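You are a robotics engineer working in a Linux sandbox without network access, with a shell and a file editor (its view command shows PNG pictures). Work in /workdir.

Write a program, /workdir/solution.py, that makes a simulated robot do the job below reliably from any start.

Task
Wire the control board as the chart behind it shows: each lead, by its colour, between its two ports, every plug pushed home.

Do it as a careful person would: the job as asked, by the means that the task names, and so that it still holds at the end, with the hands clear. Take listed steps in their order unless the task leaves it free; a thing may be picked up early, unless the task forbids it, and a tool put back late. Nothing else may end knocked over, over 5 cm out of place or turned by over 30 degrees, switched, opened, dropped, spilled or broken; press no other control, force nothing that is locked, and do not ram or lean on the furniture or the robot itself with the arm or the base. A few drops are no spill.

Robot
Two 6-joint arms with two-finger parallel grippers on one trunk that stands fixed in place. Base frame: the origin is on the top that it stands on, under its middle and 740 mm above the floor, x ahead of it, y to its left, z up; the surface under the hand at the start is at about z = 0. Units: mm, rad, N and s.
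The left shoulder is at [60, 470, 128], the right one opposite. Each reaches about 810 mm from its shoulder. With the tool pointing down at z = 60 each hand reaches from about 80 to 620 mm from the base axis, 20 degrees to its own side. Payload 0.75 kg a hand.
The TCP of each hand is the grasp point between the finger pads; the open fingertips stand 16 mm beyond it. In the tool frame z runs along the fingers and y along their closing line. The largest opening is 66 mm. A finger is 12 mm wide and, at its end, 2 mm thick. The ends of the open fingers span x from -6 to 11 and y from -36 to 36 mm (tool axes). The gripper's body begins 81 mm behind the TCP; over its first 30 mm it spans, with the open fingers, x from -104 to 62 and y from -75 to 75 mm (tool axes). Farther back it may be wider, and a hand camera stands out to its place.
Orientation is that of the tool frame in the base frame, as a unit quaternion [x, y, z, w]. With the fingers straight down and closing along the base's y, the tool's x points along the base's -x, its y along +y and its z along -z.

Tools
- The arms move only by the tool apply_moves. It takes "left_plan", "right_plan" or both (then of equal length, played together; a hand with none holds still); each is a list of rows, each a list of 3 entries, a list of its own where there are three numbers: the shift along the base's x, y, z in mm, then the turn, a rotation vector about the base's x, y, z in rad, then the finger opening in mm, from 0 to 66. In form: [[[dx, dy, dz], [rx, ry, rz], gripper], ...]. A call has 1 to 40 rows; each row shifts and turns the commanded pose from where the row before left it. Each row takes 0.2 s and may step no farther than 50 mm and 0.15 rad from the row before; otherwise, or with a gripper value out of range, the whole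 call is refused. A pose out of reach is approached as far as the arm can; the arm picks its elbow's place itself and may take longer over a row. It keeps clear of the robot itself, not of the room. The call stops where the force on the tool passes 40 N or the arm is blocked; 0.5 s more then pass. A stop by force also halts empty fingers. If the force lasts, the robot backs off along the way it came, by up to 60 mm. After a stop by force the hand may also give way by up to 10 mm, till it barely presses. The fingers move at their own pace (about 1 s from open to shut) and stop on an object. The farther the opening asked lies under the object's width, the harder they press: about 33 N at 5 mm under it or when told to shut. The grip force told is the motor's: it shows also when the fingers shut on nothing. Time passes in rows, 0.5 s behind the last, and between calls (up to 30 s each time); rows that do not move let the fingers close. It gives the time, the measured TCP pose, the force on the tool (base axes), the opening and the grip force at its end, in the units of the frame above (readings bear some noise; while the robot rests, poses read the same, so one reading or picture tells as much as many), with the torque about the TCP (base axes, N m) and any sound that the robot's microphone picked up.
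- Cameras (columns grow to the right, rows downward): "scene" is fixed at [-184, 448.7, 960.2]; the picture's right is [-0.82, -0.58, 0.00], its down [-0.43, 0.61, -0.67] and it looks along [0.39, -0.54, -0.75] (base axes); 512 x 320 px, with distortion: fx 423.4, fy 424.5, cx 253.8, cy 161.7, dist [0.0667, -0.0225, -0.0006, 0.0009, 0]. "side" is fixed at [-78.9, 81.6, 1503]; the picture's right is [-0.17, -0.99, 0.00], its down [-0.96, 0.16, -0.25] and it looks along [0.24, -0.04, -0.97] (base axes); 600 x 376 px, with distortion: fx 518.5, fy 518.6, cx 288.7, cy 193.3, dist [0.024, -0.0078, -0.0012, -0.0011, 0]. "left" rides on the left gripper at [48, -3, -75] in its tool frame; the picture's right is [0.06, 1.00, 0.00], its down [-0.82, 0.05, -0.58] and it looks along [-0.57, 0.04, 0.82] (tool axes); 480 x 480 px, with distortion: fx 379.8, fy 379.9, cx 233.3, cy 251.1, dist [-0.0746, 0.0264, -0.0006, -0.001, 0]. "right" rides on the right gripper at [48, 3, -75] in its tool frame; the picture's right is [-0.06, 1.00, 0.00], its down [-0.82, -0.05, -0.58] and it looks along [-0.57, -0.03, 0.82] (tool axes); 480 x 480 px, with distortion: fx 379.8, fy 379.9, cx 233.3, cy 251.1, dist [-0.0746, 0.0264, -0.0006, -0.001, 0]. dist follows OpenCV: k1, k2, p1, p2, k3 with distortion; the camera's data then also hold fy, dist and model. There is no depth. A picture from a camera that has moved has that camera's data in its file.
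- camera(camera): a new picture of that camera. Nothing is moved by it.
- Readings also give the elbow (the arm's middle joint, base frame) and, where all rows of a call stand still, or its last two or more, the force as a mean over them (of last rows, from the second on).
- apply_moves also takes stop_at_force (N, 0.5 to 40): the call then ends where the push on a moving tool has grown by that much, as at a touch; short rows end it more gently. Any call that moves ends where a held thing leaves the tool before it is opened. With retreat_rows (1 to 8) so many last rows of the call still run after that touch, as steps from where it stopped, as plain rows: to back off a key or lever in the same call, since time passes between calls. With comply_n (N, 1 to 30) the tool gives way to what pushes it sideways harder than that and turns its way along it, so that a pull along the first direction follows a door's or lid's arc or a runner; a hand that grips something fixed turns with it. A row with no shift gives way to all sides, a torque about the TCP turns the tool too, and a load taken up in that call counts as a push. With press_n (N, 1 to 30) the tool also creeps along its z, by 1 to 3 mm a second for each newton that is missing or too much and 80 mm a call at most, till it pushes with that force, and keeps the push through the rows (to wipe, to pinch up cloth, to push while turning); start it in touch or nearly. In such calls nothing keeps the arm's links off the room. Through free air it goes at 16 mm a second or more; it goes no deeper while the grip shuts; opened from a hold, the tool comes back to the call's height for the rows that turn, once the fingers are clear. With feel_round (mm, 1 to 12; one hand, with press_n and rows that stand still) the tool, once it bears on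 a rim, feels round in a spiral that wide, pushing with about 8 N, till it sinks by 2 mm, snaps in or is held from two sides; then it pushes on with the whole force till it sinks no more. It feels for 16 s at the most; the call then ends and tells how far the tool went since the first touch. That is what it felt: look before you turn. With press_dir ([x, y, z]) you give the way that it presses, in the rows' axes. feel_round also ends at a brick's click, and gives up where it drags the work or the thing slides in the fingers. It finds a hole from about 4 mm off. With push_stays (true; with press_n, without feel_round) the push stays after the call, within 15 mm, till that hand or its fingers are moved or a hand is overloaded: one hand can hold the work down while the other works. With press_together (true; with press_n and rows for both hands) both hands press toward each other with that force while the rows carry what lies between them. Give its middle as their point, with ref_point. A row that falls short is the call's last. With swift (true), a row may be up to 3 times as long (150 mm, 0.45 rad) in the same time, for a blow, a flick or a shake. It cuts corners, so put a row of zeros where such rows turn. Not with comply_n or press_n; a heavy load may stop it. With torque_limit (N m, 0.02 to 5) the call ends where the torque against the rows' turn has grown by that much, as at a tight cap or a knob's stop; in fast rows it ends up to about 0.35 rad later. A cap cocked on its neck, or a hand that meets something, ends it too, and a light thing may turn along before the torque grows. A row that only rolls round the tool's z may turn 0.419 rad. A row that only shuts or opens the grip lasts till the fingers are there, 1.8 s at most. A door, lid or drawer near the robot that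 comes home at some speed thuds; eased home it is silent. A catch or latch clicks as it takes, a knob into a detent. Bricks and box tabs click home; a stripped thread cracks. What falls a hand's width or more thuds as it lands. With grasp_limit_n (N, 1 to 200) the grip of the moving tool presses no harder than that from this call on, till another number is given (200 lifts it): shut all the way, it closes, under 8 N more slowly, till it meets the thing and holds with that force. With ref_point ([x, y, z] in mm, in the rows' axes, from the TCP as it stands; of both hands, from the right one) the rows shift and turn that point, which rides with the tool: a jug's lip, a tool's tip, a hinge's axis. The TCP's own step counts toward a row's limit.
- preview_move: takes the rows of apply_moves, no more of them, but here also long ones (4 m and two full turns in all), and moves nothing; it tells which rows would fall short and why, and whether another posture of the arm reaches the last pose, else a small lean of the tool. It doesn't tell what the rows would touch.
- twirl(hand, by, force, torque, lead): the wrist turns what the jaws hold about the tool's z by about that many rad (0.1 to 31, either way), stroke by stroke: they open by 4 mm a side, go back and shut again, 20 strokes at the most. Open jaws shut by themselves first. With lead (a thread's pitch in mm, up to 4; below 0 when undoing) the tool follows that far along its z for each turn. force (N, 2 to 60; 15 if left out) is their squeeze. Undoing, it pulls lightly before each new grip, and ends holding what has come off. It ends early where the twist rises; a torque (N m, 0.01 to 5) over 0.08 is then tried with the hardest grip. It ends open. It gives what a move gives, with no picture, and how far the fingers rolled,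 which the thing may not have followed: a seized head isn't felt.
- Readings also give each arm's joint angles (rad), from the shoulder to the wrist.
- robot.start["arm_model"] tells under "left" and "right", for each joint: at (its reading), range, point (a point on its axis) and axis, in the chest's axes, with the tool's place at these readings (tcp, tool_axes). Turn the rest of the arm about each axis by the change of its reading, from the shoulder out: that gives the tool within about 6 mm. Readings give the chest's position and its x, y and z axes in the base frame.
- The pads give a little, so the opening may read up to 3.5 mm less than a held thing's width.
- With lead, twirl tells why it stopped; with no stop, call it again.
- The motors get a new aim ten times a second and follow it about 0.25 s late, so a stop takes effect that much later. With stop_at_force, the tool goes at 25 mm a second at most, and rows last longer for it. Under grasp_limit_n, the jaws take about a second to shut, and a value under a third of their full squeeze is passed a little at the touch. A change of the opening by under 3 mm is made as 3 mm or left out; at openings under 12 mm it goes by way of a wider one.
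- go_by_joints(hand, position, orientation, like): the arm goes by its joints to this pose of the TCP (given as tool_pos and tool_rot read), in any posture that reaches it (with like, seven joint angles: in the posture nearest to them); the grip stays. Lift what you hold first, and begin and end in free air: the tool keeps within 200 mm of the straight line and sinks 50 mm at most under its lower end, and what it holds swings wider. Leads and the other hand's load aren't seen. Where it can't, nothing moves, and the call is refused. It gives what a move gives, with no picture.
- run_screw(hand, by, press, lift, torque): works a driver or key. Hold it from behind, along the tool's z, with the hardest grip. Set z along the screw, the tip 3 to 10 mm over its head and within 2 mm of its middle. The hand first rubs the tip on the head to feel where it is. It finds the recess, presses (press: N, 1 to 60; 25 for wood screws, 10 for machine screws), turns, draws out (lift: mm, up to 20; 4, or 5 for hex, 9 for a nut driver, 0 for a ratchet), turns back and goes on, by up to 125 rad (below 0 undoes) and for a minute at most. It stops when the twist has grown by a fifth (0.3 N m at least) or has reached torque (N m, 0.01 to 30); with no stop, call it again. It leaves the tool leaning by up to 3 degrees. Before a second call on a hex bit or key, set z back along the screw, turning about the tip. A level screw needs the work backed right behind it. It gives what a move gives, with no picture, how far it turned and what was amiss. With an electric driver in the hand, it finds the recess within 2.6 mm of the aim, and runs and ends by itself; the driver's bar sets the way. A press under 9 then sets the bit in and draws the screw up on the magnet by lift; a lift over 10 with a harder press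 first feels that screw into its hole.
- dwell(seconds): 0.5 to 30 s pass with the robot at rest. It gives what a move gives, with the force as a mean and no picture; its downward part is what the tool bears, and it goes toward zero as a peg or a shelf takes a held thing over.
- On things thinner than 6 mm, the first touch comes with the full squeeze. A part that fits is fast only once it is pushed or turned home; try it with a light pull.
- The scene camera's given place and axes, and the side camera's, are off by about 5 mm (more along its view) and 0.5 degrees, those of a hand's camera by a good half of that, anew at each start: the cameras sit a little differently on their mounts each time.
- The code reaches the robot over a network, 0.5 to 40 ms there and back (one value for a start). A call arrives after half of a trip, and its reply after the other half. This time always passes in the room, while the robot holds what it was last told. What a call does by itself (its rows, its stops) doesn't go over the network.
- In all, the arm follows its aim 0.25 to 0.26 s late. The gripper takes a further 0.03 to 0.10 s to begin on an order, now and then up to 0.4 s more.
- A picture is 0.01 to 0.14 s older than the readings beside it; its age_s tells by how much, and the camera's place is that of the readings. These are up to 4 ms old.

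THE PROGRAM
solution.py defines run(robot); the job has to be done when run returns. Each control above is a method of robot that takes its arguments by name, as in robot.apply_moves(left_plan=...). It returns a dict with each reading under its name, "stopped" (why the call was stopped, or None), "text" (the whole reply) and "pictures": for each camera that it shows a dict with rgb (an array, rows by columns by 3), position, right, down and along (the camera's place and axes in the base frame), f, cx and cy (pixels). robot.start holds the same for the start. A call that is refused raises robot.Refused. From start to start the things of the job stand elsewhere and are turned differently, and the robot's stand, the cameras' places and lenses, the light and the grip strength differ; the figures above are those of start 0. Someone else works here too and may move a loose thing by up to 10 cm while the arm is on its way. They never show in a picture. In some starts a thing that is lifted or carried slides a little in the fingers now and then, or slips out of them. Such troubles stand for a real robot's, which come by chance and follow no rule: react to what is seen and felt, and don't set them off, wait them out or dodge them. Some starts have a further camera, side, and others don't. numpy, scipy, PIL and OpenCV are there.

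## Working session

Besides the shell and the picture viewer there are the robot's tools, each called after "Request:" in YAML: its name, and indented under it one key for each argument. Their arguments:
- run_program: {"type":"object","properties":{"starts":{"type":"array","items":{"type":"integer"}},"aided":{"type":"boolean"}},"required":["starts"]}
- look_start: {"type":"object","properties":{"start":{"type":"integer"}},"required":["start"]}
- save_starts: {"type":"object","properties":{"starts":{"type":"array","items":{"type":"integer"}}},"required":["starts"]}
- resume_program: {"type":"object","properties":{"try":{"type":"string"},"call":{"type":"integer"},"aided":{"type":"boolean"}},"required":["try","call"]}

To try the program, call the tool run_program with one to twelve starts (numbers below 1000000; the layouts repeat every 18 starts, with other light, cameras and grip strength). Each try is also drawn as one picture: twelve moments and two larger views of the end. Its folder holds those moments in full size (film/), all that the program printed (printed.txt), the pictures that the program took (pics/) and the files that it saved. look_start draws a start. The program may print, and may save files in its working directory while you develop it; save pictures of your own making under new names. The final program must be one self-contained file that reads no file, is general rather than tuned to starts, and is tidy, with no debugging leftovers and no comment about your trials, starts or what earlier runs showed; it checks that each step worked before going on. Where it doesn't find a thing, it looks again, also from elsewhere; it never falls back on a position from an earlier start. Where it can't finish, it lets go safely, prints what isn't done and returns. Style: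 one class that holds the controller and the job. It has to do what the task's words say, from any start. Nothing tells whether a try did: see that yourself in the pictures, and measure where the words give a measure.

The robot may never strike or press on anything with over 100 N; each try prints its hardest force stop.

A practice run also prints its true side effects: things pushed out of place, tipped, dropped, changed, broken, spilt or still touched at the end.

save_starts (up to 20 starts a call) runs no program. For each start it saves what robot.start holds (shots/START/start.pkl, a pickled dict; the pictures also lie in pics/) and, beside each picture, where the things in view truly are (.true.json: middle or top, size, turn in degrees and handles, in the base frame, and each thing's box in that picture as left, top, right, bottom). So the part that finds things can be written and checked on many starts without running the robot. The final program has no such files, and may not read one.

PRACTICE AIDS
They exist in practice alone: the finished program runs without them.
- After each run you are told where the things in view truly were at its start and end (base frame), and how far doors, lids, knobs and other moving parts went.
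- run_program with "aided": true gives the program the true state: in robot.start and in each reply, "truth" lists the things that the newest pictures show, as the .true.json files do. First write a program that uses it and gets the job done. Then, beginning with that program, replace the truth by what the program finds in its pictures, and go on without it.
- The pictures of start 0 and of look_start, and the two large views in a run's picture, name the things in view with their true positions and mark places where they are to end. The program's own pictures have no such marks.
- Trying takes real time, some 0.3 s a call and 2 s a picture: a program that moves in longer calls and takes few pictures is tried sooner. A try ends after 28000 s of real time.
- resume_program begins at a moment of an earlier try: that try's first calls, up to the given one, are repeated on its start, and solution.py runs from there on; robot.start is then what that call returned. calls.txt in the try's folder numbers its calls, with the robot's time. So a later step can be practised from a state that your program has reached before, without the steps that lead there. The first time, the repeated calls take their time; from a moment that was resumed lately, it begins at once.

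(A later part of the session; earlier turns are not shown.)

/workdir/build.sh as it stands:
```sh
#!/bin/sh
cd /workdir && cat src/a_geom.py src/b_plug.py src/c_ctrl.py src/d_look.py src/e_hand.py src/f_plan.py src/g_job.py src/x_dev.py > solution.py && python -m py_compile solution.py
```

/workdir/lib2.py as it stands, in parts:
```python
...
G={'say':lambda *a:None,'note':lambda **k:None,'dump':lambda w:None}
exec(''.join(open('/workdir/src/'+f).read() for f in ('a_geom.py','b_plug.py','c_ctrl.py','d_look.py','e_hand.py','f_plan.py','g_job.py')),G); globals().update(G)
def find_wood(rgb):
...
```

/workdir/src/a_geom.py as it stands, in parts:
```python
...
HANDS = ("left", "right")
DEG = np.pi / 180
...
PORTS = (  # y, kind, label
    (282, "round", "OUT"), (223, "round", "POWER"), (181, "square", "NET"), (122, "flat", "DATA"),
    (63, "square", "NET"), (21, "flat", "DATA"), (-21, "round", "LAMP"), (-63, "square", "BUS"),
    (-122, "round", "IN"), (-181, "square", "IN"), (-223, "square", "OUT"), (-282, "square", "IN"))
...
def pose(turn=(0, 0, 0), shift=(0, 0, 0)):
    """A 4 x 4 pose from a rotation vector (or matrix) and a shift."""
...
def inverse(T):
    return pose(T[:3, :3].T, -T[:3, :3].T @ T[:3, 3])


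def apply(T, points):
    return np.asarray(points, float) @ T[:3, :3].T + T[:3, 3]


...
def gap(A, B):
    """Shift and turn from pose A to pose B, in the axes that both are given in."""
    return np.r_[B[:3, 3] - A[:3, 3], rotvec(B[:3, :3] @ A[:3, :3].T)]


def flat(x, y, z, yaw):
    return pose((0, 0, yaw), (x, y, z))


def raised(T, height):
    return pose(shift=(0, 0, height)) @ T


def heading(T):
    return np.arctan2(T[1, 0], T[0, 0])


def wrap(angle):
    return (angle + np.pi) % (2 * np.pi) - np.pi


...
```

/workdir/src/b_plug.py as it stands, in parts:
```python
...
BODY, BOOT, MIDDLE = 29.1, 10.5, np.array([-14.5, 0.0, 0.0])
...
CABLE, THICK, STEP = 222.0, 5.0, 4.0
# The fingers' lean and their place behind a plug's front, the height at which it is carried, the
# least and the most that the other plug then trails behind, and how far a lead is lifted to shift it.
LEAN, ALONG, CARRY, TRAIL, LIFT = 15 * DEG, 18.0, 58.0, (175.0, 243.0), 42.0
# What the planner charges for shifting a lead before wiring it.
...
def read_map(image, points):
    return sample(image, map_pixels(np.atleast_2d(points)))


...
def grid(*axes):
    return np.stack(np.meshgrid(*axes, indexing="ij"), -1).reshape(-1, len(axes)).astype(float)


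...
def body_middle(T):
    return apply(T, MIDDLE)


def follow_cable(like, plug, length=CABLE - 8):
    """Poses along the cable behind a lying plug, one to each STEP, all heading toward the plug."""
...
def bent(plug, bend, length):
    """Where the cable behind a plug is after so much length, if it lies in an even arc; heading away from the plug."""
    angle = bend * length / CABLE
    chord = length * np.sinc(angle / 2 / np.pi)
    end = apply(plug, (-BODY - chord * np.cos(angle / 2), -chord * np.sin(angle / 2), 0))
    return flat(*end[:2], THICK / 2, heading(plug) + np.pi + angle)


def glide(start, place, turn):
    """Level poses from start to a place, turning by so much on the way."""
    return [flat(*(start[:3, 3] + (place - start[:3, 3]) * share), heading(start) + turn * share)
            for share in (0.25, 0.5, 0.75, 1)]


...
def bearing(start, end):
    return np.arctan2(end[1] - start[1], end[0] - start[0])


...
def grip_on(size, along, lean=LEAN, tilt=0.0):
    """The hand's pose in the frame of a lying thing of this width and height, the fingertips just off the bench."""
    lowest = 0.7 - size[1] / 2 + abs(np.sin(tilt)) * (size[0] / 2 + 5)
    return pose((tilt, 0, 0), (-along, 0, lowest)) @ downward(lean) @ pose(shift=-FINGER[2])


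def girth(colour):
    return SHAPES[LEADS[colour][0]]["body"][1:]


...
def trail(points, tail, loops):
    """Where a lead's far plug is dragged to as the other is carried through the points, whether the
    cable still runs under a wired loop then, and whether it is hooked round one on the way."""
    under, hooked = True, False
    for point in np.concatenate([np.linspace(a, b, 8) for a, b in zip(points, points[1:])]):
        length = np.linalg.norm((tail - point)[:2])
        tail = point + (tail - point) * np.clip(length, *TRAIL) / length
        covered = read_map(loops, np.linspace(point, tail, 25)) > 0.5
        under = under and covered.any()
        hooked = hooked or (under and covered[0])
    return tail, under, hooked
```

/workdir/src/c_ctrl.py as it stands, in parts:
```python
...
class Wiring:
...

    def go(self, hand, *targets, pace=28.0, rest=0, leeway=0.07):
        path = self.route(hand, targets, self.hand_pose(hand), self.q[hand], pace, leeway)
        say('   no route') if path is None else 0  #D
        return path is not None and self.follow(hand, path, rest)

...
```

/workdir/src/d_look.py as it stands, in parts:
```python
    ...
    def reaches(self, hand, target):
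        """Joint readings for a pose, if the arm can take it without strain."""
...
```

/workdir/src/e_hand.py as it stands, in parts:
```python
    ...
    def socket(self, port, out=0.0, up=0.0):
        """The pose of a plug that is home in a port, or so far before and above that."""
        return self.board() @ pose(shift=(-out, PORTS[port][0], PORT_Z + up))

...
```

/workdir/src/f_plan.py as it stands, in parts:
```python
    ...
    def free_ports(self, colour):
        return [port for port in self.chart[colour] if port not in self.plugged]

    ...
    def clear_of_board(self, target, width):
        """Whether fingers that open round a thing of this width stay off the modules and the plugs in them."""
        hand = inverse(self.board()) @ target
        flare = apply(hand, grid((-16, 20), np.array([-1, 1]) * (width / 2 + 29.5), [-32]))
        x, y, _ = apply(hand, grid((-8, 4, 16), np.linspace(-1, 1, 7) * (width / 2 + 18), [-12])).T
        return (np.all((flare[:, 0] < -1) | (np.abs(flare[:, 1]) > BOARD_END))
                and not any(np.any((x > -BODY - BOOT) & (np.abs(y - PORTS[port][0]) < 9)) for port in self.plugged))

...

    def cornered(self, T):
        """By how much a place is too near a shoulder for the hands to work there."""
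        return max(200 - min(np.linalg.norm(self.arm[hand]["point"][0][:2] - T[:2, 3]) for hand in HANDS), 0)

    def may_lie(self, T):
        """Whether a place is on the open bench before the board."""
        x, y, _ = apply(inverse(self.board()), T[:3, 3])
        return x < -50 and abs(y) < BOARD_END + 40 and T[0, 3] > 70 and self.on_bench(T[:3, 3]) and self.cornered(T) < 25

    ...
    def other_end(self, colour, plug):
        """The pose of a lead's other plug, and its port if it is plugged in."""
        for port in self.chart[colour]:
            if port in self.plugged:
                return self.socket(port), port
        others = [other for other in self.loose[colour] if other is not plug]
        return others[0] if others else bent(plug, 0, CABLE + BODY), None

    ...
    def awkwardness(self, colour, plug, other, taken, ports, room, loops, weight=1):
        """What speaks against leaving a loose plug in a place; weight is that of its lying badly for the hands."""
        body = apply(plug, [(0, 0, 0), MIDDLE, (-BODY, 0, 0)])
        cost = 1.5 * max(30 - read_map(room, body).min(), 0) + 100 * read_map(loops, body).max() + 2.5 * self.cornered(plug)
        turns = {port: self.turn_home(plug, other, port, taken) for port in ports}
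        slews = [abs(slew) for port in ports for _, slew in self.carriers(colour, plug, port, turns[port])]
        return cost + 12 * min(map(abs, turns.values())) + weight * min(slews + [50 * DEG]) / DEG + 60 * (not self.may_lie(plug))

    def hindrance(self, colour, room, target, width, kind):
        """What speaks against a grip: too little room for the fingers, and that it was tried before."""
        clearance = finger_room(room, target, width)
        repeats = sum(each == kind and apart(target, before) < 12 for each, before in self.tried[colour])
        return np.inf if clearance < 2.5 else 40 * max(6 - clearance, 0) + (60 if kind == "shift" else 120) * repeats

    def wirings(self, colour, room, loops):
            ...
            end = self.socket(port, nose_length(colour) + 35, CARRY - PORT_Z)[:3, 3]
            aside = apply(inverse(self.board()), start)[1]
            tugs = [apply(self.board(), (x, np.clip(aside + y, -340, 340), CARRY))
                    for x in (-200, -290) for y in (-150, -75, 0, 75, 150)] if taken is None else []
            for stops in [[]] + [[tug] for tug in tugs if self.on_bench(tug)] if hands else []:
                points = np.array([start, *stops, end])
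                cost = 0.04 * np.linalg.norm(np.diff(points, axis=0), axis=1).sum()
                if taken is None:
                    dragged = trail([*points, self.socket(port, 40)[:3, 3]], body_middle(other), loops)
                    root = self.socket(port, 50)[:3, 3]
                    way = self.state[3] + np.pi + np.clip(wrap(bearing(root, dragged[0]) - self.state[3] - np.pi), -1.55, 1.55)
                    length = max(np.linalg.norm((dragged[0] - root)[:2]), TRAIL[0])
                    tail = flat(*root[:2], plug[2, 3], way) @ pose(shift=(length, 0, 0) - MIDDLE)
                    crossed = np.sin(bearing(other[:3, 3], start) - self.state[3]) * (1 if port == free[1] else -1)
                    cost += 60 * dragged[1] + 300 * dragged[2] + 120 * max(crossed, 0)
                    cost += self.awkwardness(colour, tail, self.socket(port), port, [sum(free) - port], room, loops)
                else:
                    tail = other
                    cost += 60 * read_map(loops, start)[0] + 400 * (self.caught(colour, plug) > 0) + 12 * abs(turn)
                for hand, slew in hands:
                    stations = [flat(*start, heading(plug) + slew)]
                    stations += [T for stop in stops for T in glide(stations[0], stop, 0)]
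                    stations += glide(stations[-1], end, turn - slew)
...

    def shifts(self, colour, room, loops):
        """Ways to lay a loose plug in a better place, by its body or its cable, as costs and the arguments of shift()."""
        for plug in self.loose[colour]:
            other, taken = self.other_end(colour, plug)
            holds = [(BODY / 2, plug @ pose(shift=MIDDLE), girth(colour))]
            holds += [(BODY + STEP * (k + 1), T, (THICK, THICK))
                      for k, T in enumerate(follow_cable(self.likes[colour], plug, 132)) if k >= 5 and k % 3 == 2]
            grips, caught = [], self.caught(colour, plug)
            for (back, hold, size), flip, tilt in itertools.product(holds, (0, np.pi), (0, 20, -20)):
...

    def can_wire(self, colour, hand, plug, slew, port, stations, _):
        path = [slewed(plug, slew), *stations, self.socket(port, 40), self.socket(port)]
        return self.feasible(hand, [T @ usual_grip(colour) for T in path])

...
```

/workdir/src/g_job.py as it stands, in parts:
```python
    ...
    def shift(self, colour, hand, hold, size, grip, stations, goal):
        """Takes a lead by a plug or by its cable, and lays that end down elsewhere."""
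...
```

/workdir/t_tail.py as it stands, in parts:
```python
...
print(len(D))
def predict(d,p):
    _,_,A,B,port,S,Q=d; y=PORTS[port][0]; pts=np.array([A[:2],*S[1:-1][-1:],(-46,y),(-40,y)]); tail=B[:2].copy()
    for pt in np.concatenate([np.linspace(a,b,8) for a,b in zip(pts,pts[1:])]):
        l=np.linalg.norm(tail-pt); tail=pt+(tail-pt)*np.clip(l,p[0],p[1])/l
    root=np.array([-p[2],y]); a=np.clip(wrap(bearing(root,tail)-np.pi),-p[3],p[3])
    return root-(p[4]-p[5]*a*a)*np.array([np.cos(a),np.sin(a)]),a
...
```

```bash
cd /workdir && python3 - <<'E'
s=open('t_tail.py').read(); s=s[:s.index('def predict')]+'''
D=[d for d in D if np.linalg.norm(d[5][-1]-d[-1][:2])<135]
def predict(d,p):
    _,_,A,B,port,S,Q=d; y=PORTS[port][0]; pts=np.array([A[:2],*S[1:-1][-1:],(-46,y),(-40,y)]); tail=B[:2]-14.5*np.array([np.cos(B[2]*DEG),np.sin(B[2]*DEG)])
    for pt in np.concatenate([np.linspace(a,b,8) for a,b in zip(pts,pts[1:])]):
        l=np.linalg.norm(tail-pt); tail=pt+(tail-pt)*np.clip(l,p[0],p[1])/l
    root=np.array([-40,y]); a=np.clip(p[2]*wrap(bearing(root,tail)-np.pi),-p[3],p[3])
    return root-(p[4]-p[5]*a*a)*np.array([np.cos(a),np.sin(a)]),a
from scipy.optimize import least_squares
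print('old',np.median([np.linalg.norm(d[5][-1]-d[-1][:2]) for d in D]))
for x0 in ([175,243,1,1.6,250,25],[230,260,1,1.6,250,25],[100,260,1,1.6,250,25]):
  r=least_squares(lambda p:np.concatenate([predict(d,p)[0]-d[-1][:2] for d in D]),x0,loss='soft_l1',f_scale=10); e=np.linalg.norm(r.fun.reshape(-1,2),axis=1); print(r.x,np.percentile(e,[50,75,90,100]))
A=np.array([(predict(d,r.x)[1],wrap(d[-1][2]*DEG-np.pi)) for d in D]); print(np.degrees(A[np.argsort(abs(A[:,0]))]*np.sign(A[np.argsort(abs(A[:,0]))][:,:1])).round().T)
'''
exec(s)
E
```

```text
54
old 31.720079483042312
[278.57 275.49   0.87   3.04 260.03  35.4 ] [22.55 36.21 52.49 90.34]
[271.13 275.99   0.88  35.6  259.61  34.86] [22.12 35.52 51.06 92.82]
[324.22 275.49   0.87 231.33 260.03  35.4 ] [22.55 36.21 52.49 90.34]
[[ 23.  26.  27.  27.  30.  32.  32.  34.  36.  38.  39.  42.  42.  46.  46.  49.  57.  60.  60.  61.  61.  61.  61.  62.  62.  65.  65.  66.  67.  67.  67.  68.  69.  69.  70.  71.  71.  71.  72.  72.  76.  77.  77.
   78.  81.  82.  82.  83.  84.  86.  91.  91.]
 [ 35.  48.  36.  36.  41.  31.  48.  36.  48.  48.  48.  54.  54.  72.  72.  61. 125.  73.  79.  78.  67.  78.  72.  96.  85.  96. 108.  84. 127. 114.  79.  72. 133. 108. 121. 107.  71.  96. 108.  84. 138. 132.  90.
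  144. 137. 131. 120. 132. 143. 150. 138. 132.]]
```

```bash
cd /workdir && python3 - <<'E'
def rep(f,a,b):
    s=open('src/'+f).read(); assert s.count(a)==1,(f,a,s.count(a)); open('src/'+f,'w').write(s.replace(a,b))
rep('b_plug.py','''the height at which it is carried, the
# least and the most that the other plug then trails behind, and how far a lead is lifted to shift it.''','''the height at which it is carried, how
# far off the other plug then trails, and how far a lead is lifted to shift it.''')
rep('b_plug.py','(175.0, 243.0)','270.0')
rep('b_plug.py','''        length = np.linalg.norm((tail - point)[:2])
        tail = point + (tail - point) * np.clip(length, *TRAIL) / length
''','''        tail = point + (tail - point) * TRAIL / np.linalg.norm((tail - point)[:2])
''')
rep('b_plug.py','''    return tail, under, hooked
''','''    return tail, 60 * under + 300 * hooked


def hanging(socket, toward):
    """How the loose plug of a half-wired lead comes to lie, if it was dragged to a point."""
    root = socket @ flat(-BODY - BOOT, 0, 0, np.pi)
    swing = np.clip(0.87 * wrap(bearing(root[:3, 3], toward) - heading(root)), -1.6, 1.6)
    front = apply(root, (260 - 35 * swing ** 2) * np.array([np.cos(swing), np.sin(swing), 0]))
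    return flat(*front[:2], 6.5, heading(root) + 1.5 * swing)
''')
rep('b_plug.py','''    """Where a lead's far plug is dragged to as the other is carried through the points, whether the
    cable still runs under a wired loop then, and whether it is hooked round one on the way."""''','''    """Where a lead's far plug is dragged to as the other is carried through the points, and a cost
    for a cable that still runs under a wired loop then, or is hooked round one on the way."""''')
rep('f_plan.py','''                    dragged = trail([*points, self.socket(port, 40)[:3, 3]], body_middle(other), loops)
                    root = self.socket(port, 50)[:3, 3]
                    way = self.state[3] + np.pi + np.clip(wrap(bearing(root, dragged[0]) - self.state[3] - np.pi), -1.55, 1.55)
                    length = max(np.linalg.norm((dragged[0] - root)[:2]), TRAIL[0])
                    tail = flat(*root[:2], plug[2, 3], way) @ pose(shift=(length, 0, 0) - MIDDLE)
''','''                    dragged, tangle = trail([*points, self.socket(port, 40)[:3, 3]], body_middle(other), loops)
                    tail = hanging(self.socket(port), dragged)
''')
rep('f_plan.py','cost += 60 * dragged[1] + 300 * dragged[2] + 120','cost += tangle + 120')
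rep('f_plan.py','''    def cornered(self, T):''','''    def cornered(self, point):''')
rep('f_plan.py','''[0][:2] - T[:2, 3]) for hand in HANDS), 0)''','''[0][:2] - point[:2]) for hand in HANDS), 0)''')
rep('f_plan.py','''self.cornered(T) < 25''','''self.cornered(T[:3, 3]) < 25''')
rep('f_plan.py','''self.cornered(plug)''','''self.cornered(body[1])''')
s=open('src/f_plan.py').read()
a=s.index('    def shifts('); b=s.index('    def can_wire(')
s=s[:a]+'''    def holds_on(self, colour, plug, room, loops):
        """Ways to take hold of a loose plug or of the cable behind it.

        Gives, by its distance from the plug's front, each hold's pose and size and its grips as cost, pose and hand.
        """
        holds = [(BODY / 2, plug @ pose(shift=MIDDLE), girth(colour))]
        holds += [(BODY + STEP * (k + 1), T, (THICK, THICK))
                  for k, T in enumerate(follow_cable(self.likes[colour], plug, 132)) if k >= 5 and k % 3 == 2]
        found, caught = [], self.caught(colour, plug)
        for back, hold, size in holds:
            grips = []
            for flip, tilt in grid((0, np.pi), (0, 20, -20)):
                grip = flat(0, 0, 0, flip) @ grip_on(size, 5, LEAN, tilt * DEG)
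                cost = self.hindrance(colour, room, hold @ grip, size[0], "shift") + abs(tilt) + flip
                cost += 0.4 * back + 1.5 * max(back - 110, 0) + 100 * read_map(loops, hold[:3, 3])[0] + 300 * (back < caught)
                if cost < np.inf and self.clear_of_board(hold @ grip, size[0]):
                    grips += [(cost, grip, hand) for hand in HANDS if self.reaches(hand, hold @ grip) is not None]
            if grips and read_map(self.likes[colour], hold[:3, 3])[0] > 0.4:
                found.append((back, hold, size, grips))
        return sorted(found, key=lambda each: min(grip[0] for grip in each[3]))[:5]

    def shifts(self, colour, room, loops):
        """Ways to lay a loose plug in a better place, by its body or its cable, as costs and the arguments of shift()."""
        for plug in self.loose[colour]:
            other, taken = self.other_end(colour, plug)
            for back, hold, size, grips in self.holds_on(colour, plug, room, loops):
                for cost, place in places_round(other, CABLE + BODY - back, taken is not None):
                    place = flat(*place[:2, 3], hold[2, 3], heading(place))
                    goal = place @ inverse(hold) @ plug
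                    change = np.linalg.norm(gap(plug, goal) * [1, 1, 1, 70, 70, 70])
                    if change < 35 or not self.may_lie(place) or not self.may_lie(goal):
                        continue
                    cost += 0.05 * change + 60 * read_map(loops, place[:3, 3])[0]
                    cost += self.awkwardness(colour, goal, other, taken, self.free_ports(colour), room, loops, 4 if back < BODY else 1.5)
                    if taken is None:
                        dragged, tangle = trail([plug[:3, 3], goal[:3, 3]], body_middle(other), loops)
                        cost += tangle + 2.5 * self.cornered(dragged)
                    stations = [raised(hold, LIFT)]
                    stations += glide(stations[0], raised(place, LIFT)[:3, 3], wrap(heading(place) - heading(hold)))
                    for extra, grip, hand in grips:
                        yield cost + extra, (colour, hand, hold, size, grip, stations, goal)

'''+s[b:]
open('src/f_plan.py','w').write(s)
rep('b_plug.py','''def glide(start''','''def places_round(plug, length, fixed):
    """Where the cable may be laid that is held so far behind a plug, each place with a cost; a plug that isn't fixed may be towed."""
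    for bend, twist in grid(np.arange(-120, 121, 20), (0, 35, -35) if length > 125 else [0]) * DEG:
        slack = length * (0.1 if twist else 0.03) + 8 * fixed
        yield 15 * abs(twist) + 8 * abs(bend), bent(plug, bend, length - slack) @ flat(0, 0, 0, twist)
    for way, tow in grid(np.arange(-50, 51, 25) * DEG, [] if fixed else (70, 150)):
        yield 10, plug @ flat(0, 0, 0, np.pi + way) @ pose(shift=(BODY + length + tow, 0, 0))


def glide(start''')
E
python3 t_plan2.py 015_start5:420 015_start9:268 5 9 1 7
```

```text
   015_start5:420 ['green:SHIFT r 5.0 c102/422 3.7s'] 3.8
   015_start9:268 ['orange:r6 c193 s-0'] 0.7
5 [('orange', 45, 2), ('white', 77, 2), ('yellow', 122, 2), ('red', 128, 2), ('green', 166, 2), ('blue', 254, 2)]
   5 ['orange:r8 c87 s0', 'white:l3 c69 s-0', 'yellow:r9 c120 s0', 'red:l0 c50 s-0', 'green:SHIFT r 16.0 c58/407 2.9s', 'blue:SHIFT r 5.0 c82/inf 6.4s'] 11.3
9 [('white', 37, 2), ('green', 75, 2), ('orange', 77, 2), ('red', 120, 2), ('yellow', 186, 2), ('blue', 211, 1)]
   9 ['white:SHIFT l 16.0 c38/inf 10.6s', 'green:r10 c103 s-0', 'orange:r6 c59 s-0', 'red:l0 c42 s-0', 'yellow:r7 c64 s-0', 'blue:l2 c60 s-0'] 17.2
1 [('orange', 39, 2), ('red', 56, 1), ('white', 111, 2), ('green', 135, 2), ('blue', 224, 1), ('yellow', 261, 1)]
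   1 ['orange:r6 c51 s-0', 'red:SHIFT l 13.0 c85/340 1.8s', 'white:l5 c65 s0', 'green:r11 c44 s0', 'blue:SHIFT l 16.0 c57/inf 2.3s', 'yellow:SHIFT r 16.0 c59/inf 3.3s'] 10.8
7 [('orange', 55, 2), ('white', 81, 2), ('green', 127, 2), ('red', 142, 2), ('yellow', 198, 2), ('blue', 216, 2)]
   7 ['orange:r6 c49 s-0', 'white:r5 c53 s0', 'green:r11 c46 s0', 'red:l0 c48 s-0', 'yellow:r9 c64 s0', 'blue:SHIFT l 16.0 c39/inf 6.2s'] 10.1
```

View /workdir/v/a.png

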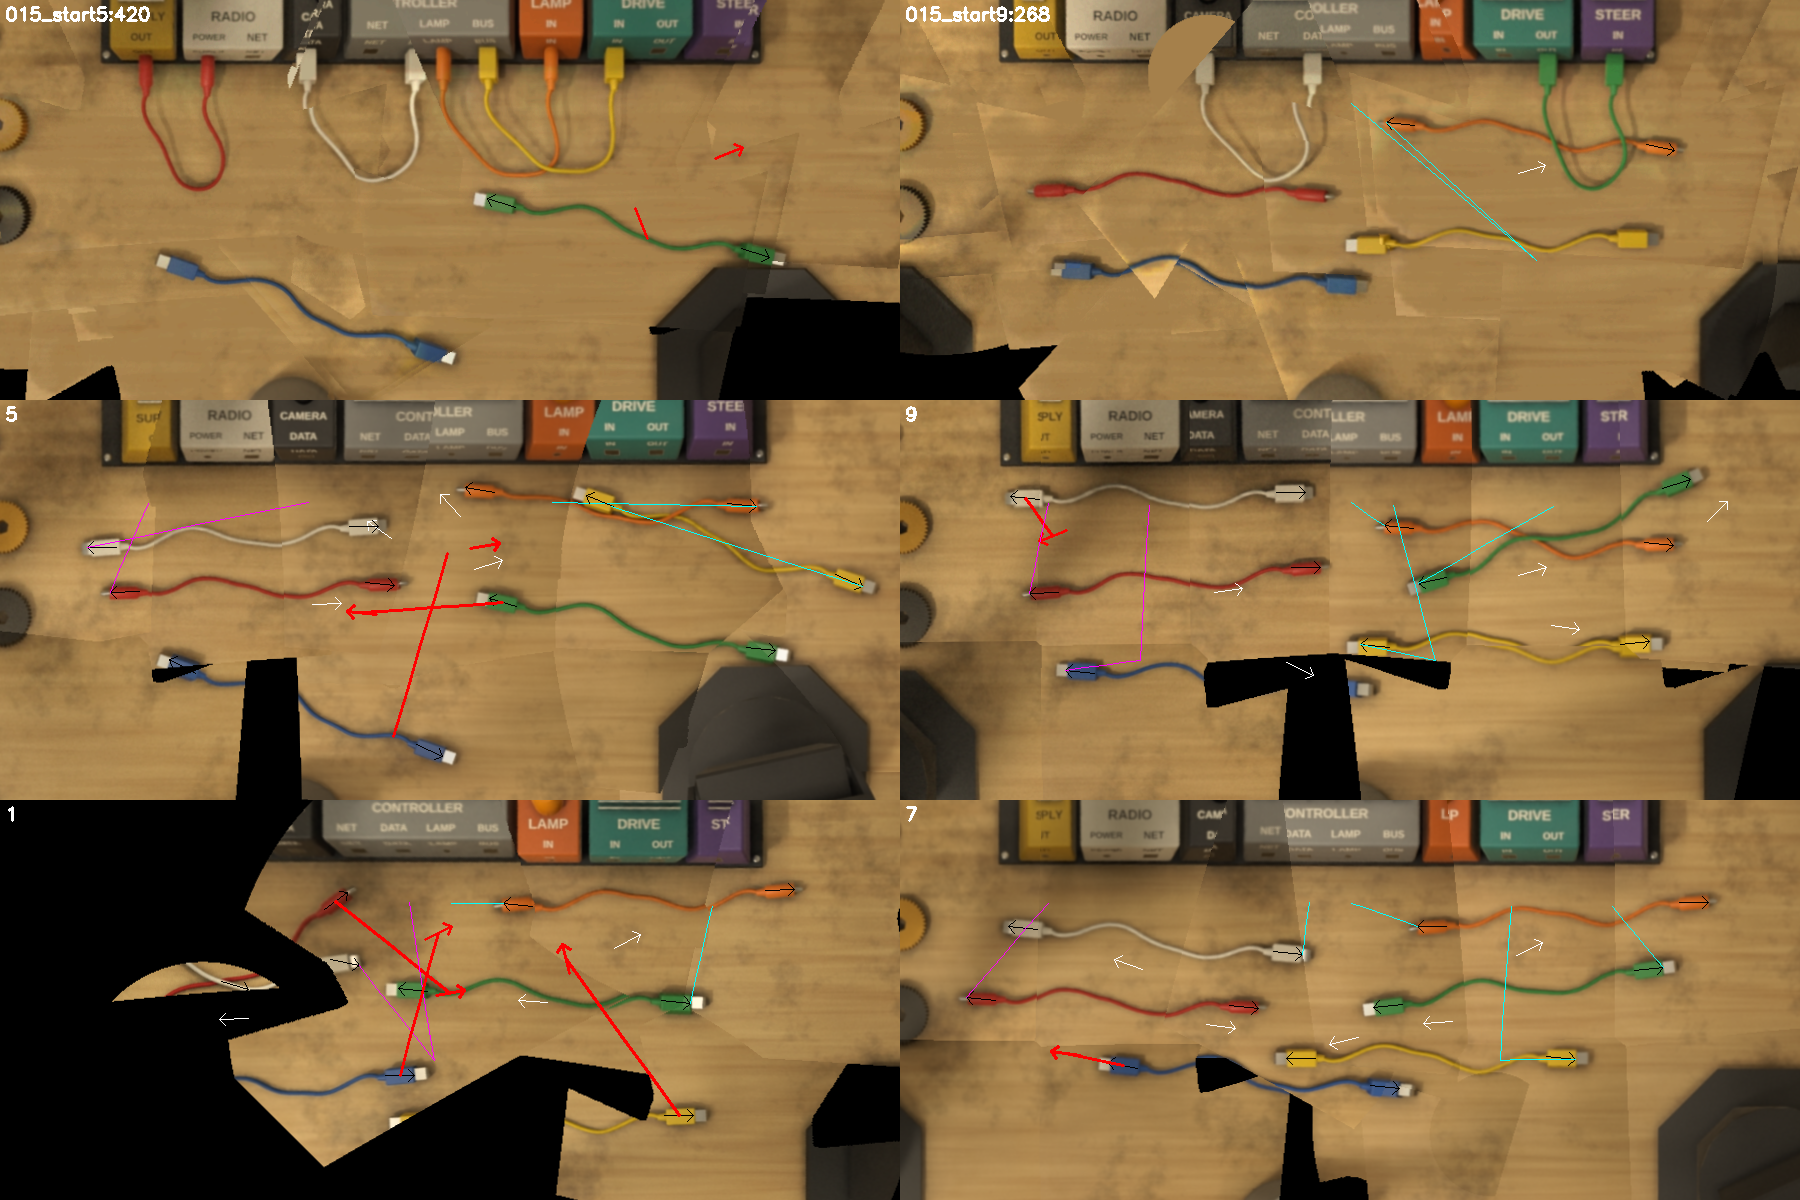

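```bash
cd /workdir && sed -i 's/pace=28.0, rest=0, leeway=0.07/pace=28.0, rest=0, leeway=0.11/' src/c_ctrl.py && ./build.sh && (python3 -m pyflakes solution.py 2>&1 | head)
```

```text
python3.13: No module named pyflakes
```

Request:
run_program:
  starts: [18,19,20,22,23,24]
  aided: true

```text
start 18: the program ran to its end; ended at 1124 s after 752 calls; force stops 0; side effects: none; picture: runs/018_start18/film.png
truly, at the start (base frame, mm): red lead middle [329.0, -38.0, 3.0]; red plug middle [325.0, 93.0, 6.0], turned 2.0 degrees; red plug middle [333.0, -168.0, 6.0], turned -178.0 degrees; blue lead middle [178.0, -41.0, 3.0]; blue plug middle [159.0, 90.0, 7.0], turned 8.0 degrees; blue plug middle [197.0, -172.0, 7.0], turned -172.0 degrees; white lead middle [378.0, -72.0, 3.0]; white plug middle [366.0, 58.0, 6.0], turned 5.0 degrees; white plug middle [389.0, -202.0, 6.0], turned -175.0 degrees; orange lead middle [346.0, -390.0, 3.0]; orange plug middle [346.0, -259.0, 6.0], turned 0.0 degrees; orange plug middle [345.0, -520.0, 6.0], turned 180.0 degrees; yellow lead middle [248.0, -290.0, 3.0]; yellow plug middle [250.0, -158.0, 7.0], turned -1.0 degrees; yellow plug middle [246.0, -423.0, 7.0], turned 179.0 degrees; green lead middle [305.0, -408.0, 3.0]
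truly, at the end (base frame, mm): red lead middle [334.0, 51.0, 15.0]; red plug middle [406.0, 92.0, 24.0], turned -89.0 degrees; red plug middle [406.0, 33.0, 23.0], turned -89.0 degrees; blue lead middle [338.0, -76.0, 17.0]; blue plug middle [407.0, -9.0, 24.0], turned -90.0 degrees; blue plug middle [408.0, -127.0, 24.0], turned -90.0 degrees; white lead middle [336.0, -126.0, 14.0]; white plug middle [405.0, -68.0, 23.0], turned -91.0 degrees; white plug middle [406.0, -169.0, 24.0], turned -90.0 degrees; orange lead middle [336.0, -269.0, 14.0]; orange plug middle [406.0, -211.0, 24.0], turned -90.0 degrees; orange plug middle [405.0, -312.0, 23.0], turned -92.0 degrees; yellow lead middle [338.0, -319.0, 21.0]; yellow plug middle [407.0, -253.0, 24.0], turned -90.0 degrees; yellow plug middle [407.0, -371.0, 25.0], turned -90.0 degrees; green lead middle [332.0, -451.0, 17.0]
All leads are wired.

start 19: the program ran to its end; ended at 1368 s after 856 calls; force stops 1, the hardest at 40 N; side effects: none; picture: runs/018_start19/film.png
truly, at the start (base frame, mm): red lead middle [258.0, 214.0, 3.0]; red plug middle [207.0, 334.0, 6.0], turned 19.0 degrees; red plug middle [326.0, 103.0, 6.0], turned -143.0 degrees; blue lead middle [139.0, 168.0, 3.0]; blue plug middle [126.0, 300.0, 7.0], turned 6.0 degrees; blue plug middle [152.0, 36.0, 7.0], turned -174.0 degrees; white lead middle [264.0, 231.0, 5.0]; white plug middle [296.0, 357.0, 6.0], turned -19.0 degrees; white plug middle [263.0, 103.0, 6.0], turned -172.0 degrees; orange lead middle [333.0, -208.0, 3.0]; orange plug middle [323.0, -77.0, 6.0], turned 4.0 degrees; orange plug middle [343.0, -338.0, 6.0], turned -176.0 degrees; yellow lead middle [110.0, -107.0, 3.0]; yellow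 plug middle [105.0, 25.0, 7.0], turned 2.0 degrees; yellow plug middle [116.0, -239.0, 7.0], turned -178.0 degrees; green lead middle [233.0, -103.0, 3.0]
truly, at the end (base frame, mm): red lead middle [285.0, 249.0, 12.0]; red plug middle [355.0, 292.0, 23.0], turned -89.0 degrees; red plug middle [356.0, 232.0, 24.0], turned -88.0 degrees; blue lead middle [287.0, 123.0, 18.0]; blue plug middle [357.0, 191.0, 24.0], turned -88.0 degrees; blue plug middle [357.0, 73.0, 24.0], turned -89.0 degrees; white lead middle [286.0, 74.0, 15.0]; white plug middle [355.0, 132.0, 24.0], turned -90.0 degrees; white plug middle [355.0, 31.0, 24.0], turned -90.0 degrees; orange lead middle [286.0, -71.0, 14.0]; orange plug middle [355.0, -11.0, 23.0], turned -90.0 degrees; orange plug middle [356.0, -112.0, 24.0], turned -90.0 degrees; yellow lead middle [288.0, -119.0, 17.0]; yellow plug middle [357.0, -53.0, 24.0], turned -90.0 degrees; yellow plug middle [357.0, -171.0, 24.0], turned -90.0 degrees; green lead middle [282.0, -249.0, 17.0]
All leads are wired.

start 20: the program ran to its end; ended at 1277 s after 798 calls; force stops 0; side effects: none; picture: runs/018_start20/film.png
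truly, at the start (base frame, mm): red lead middle [302.0, 133.0, 3.0]; red plug middle [304.0, 264.0, 6.0], turned -1.0 degrees; red plug middle [301.0, 3.0, 6.0], turned 179.0 degrees; blue lead middle [183.0, 108.0, 3.0]; blue plug middle [181.0, 241.0, 7.0], turned 1.0 degrees; blue plug middle [186.0, -24.0, 7.0], turned -179.0 degrees; white lead middle [350.0, 191.0, 3.0]; white plug middle [343.0, 321.0, 6.0], turned 3.0 degrees; white plug middle [358.0, 60.0, 6.0], turned -177.0 degrees; orange lead middle [358.0, -277.0, 3.0]; orange plug middle [347.0, -146.0, 6.0], turned 5.0 degrees; orange plug middle [368.0, -407.0, 6.0], turned -175.0 degrees; yellow lead middle [180.0, -196.0, 3.0]; yellow plug middle [131.0, -73.0, 7.0], turned 22.0 degrees; yellow plug middle [229.0, -319.0, 7.0], turned -158.0 degrees; green lead middle [305.0, -264.0, 3.0]
truly, at the end (base frame, mm): red lead middle [334.0, 200.0, 15.0]; red plug middle [406.0, 242.0, 24.0], turned -89.0 degrees; red plug middle [406.0, 183.0, 24.0], turned -88.0 degrees; blue lead middle [338.0, 74.0, 16.0]; blue plug middle [407.0, 141.0, 24.0], turned -89.0 degrees; blue plug middle [407.0, 23.0, 24.0], turned -89.0 degrees; white lead middle [336.0, 22.0, 18.0]; white plug middle [405.0, 82.0, 24.0], turned -90.0 degrees; white plug middle [405.0, -19.0, 24.0], turned -90.0 degrees; orange lead middle [337.0, -120.0, 16.0]; orange plug middle [406.0, -61.0, 24.0], turned -90.0 degrees; orange plug middle [406.0, -162.0, 24.0], turned -90.0 degrees; yellow lead middle [338.0, -169.0, 19.0]; yellow plug middle [407.0, -103.0, 24.0], turned -91.0 degrees; yellow plug middle [407.0, -221.0, 24.0], turned -90.0 degrees; green lead middle [332.0, -300.0, 16.0]
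All leads are wired.

start 22: the program ran to its end; ended at 968 s after 610 calls; force stops 0; side effects: none; picture: runs/018_start22/film.png
truly, at the start (base frame, mm): red lead middle [353.0, 39.0, 3.0]; red plug middle [324.0, 167.0, 7.0], turned 14.0 degrees; red plug middle [382.0, -88.0, 6.0], turned -167.0 degrees; blue lead middle [192.0, 67.0, 3.0]; blue plug middle [190.0, 200.0, 7.0], turned 1.0 degrees; blue plug middle [193.0, -65.0, 7.0], turned -179.0 degrees; white lead middle [343.0, 155.0, 3.0]; white plug middle [356.0, 285.0, 6.0], turned -6.0 degrees; white plug middle [329.0, 25.0, 6.0], turned 174.0 degrees; orange lead middle [325.0, -224.0, 3.0]; orange plug middle [326.0, -93.0, 6.0], turned -1.0 degrees; orange plug middle [323.0, -355.0, 6.0], turned 179.0 degrees; yellow lead middle [152.0, -124.0, 3.0]; yellow plug middle [136.0, 8.0, 7.0], turned 7.0 degrees; yellow plug middle [167.0, -255.0, 7.0], turned -173.0 degrees; green lead middle [261.0, -172.0, 3.0]
truly, at the end (base frame, mm): red lead middle [334.0, 205.0, 16.0]; red plug middle [406.0, 242.0, 24.0], turned -90.0 degrees; red plug middle [406.0, 182.0, 23.0], turned -89.0 degrees; blue lead middle [338.0, 74.0, 18.0]; blue plug middle [407.0, 141.0, 24.0], turned -89.0 degrees; blue plug middle [407.0, 23.0, 24.0], turned -90.0 degrees; white lead middle [337.0, 23.0, 13.0]; white plug middle [405.0, 82.0, 24.0], turned -90.0 degrees; white plug middle [406.0, -19.0, 24.0], turned -90.0 degrees; orange lead middle [336.0, -119.0, 15.0]; orange plug middle [406.0, -61.0, 24.0], turned -91.0 degrees; orange plug middle [406.0, -162.0, 24.0], turned -90.0 degrees; yellow lead middle [338.0, -170.0, 18.0]; yellow plug middle [408.0, -103.0, 24.0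], turned -90.0 degrees; yellow plug middle [407.0, -221.0, 24.0], turned -90.0 degrees; green lead middle [332.0, -300.0, 17.0]
All leads are wired.

start 23: the program ran to its end; ended at 1683 s after 952 calls; force stops 0; side effects: none; picture: runs/018_start23/film.png
truly, at the start (base frame, mm): red lead middle [242.0, 37.0, 3.0]; red plug middle [239.0, 168.0, 6.0], turned 1.0 degrees; red plug middle [246.0, -94.0, 6.0], turned -179.0 degrees; blue lead middle [122.0, -15.0, 3.0]; blue plug middle [164.0, 110.0, 7.0], turned -19.0 degrees; blue plug middle [79.0, -141.0, 7.0], turned 161.0 degrees; white lead middle [294.0, 56.0, 3.0]; white plug middle [285.0, 186.0, 6.0], turned 4.0 degrees; white plug middle [304.0, -74.0, 6.0], turned -176.0 degrees; orange lead middle [323.0, -320.0, 4.0]; orange plug middle [339.0, -188.0, 6.0], turned -3.0 degrees; orange plug middle [324.0, -449.0, 6.0], turned 177.0 degrees; yellow lead middle [288.0, -431.0, 3.0]; yellow plug middle [329.0, -305.0, 7.0], turned -18.0 degrees; yellow plug middle [246.0, -557.0, 7.0], turned 162.0 degrees; green lead middle [202.0, -339.0, 3.0]
truly, at the end (base frame, mm): red lead middle [284.0, 100.0, 17.0]; red plug middle [356.0, 142.0, 24.0], turned -90.0 degrees; red plug middle [356.0, 83.0, 24.0], turned -89.0 degrees; blue lead middle [288.0, -23.0, 15.0]; blue plug middle [357.0, 41.0, 24.0], turned -90.0 degrees; blue plug middle [357.0, -77.0, 24.0], turned -90.0 degrees; white lead middle [286.0, -77.0, 15.0]; white plug middle [355.0, -18.0, 24.0], turned -89.0 degrees; white plug middle [356.0, -119.0, 24.0], turned -90.0 degrees; orange lead middle [286.0, -220.0, 14.0]; orange plug middle [356.0, -161.0, 23.0], turned -92.0 degrees; orange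 plug middle [356.0, -262.0, 24.0], turned -91.0 degrees; yellow lead middle [288.0, -269.0, 19.0]; yellow plug middle [357.0, -203.0, 24.0], turned -91.0 degrees; yellow plug middle [357.0, -321.0, 24.0], turned -90.0 degrees; green lead middle [146.0, -214.0, 12.0]
Not done: leads not wired or not home: green

start 24: the program ran to its end; ended at 982 s after 671 calls; force stops 0; side effects: none; picture: runs/018_start24/film.png
truly, at the start (base frame, mm): red lead middle [291.0, 22.0, 3.0]; red plug middle [302.0, 152.0, 6.0], turned -5.0 degrees; red plug middle [279.0, -108.0, 6.0], turned 175.0 degrees; blue lead middle [245.0, 45.0, 3.0]; blue plug middle [255.0, 177.0, 7.0], turned -4.0 degrees; blue plug middle [235.0, -87.0, 7.0], turned 176.0 degrees; white lead middle [332.0, 12.0, 3.0]; white plug middle [335.0, 142.0, 6.0], turned -1.0 degrees; white plug middle [329.0, -119.0, 6.0], turned 179.0 degrees; orange lead middle [372.0, -378.0, 3.0]; orange plug middle [348.0, -250.0, 6.0], turned 10.0 degrees; orange plug middle [394.0, -507.0, 6.0], turned -170.0 degrees; yellow lead middle [257.0, -339.0, 3.0]; yellow plug middle [255.0, -206.0, 7.0], turned 1.0 degrees; yellow plug middle [258.0, -471.0, 7.0], turned -179.0 degrees; green lead middle [327.0, -340.0, 3.0]
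truly, at the end (base frame, mm): red lead middle [334.0, 101.0, 15.0]; red plug middle [406.0, 142.0, 24.0], turned -89.0 degrees; red plug middle [406.0, 83.0, 24.0], turned -90.0 degrees; blue lead middle [338.0, -25.0, 18.0]; blue plug middle [407.0, 41.0, 24.0], turned -90.0 degrees; blue plug middle [407.0, -77.0, 24.0], turned -90.0 degrees; white lead middle [336.0, -76.0, 13.0]; white plug middle [405.0, -18.0, 24.0], turned -90.0 degrees; white plug middle [406.0, -119.0, 24.0], turned -90.0 degrees; orange lead middle [338.0, -223.0, 15.0]; orange plug middle [406.0, -161.0, 24.0], turned -92.0 degrees; orange plug middle [406.0, -262.0, 24.0], turned -90.0 degrees; yellow lead middle [338.0, -269.0, 17.0]; yellow plug middle [407.0, -203.0, 24.0], turned -90.0 degrees; yellow plug middle [407.0, -321.0, 24.0], turned -90.0 degrees; green lead middle [332.0, -398.0, 15.0]
All leads are wired.
```

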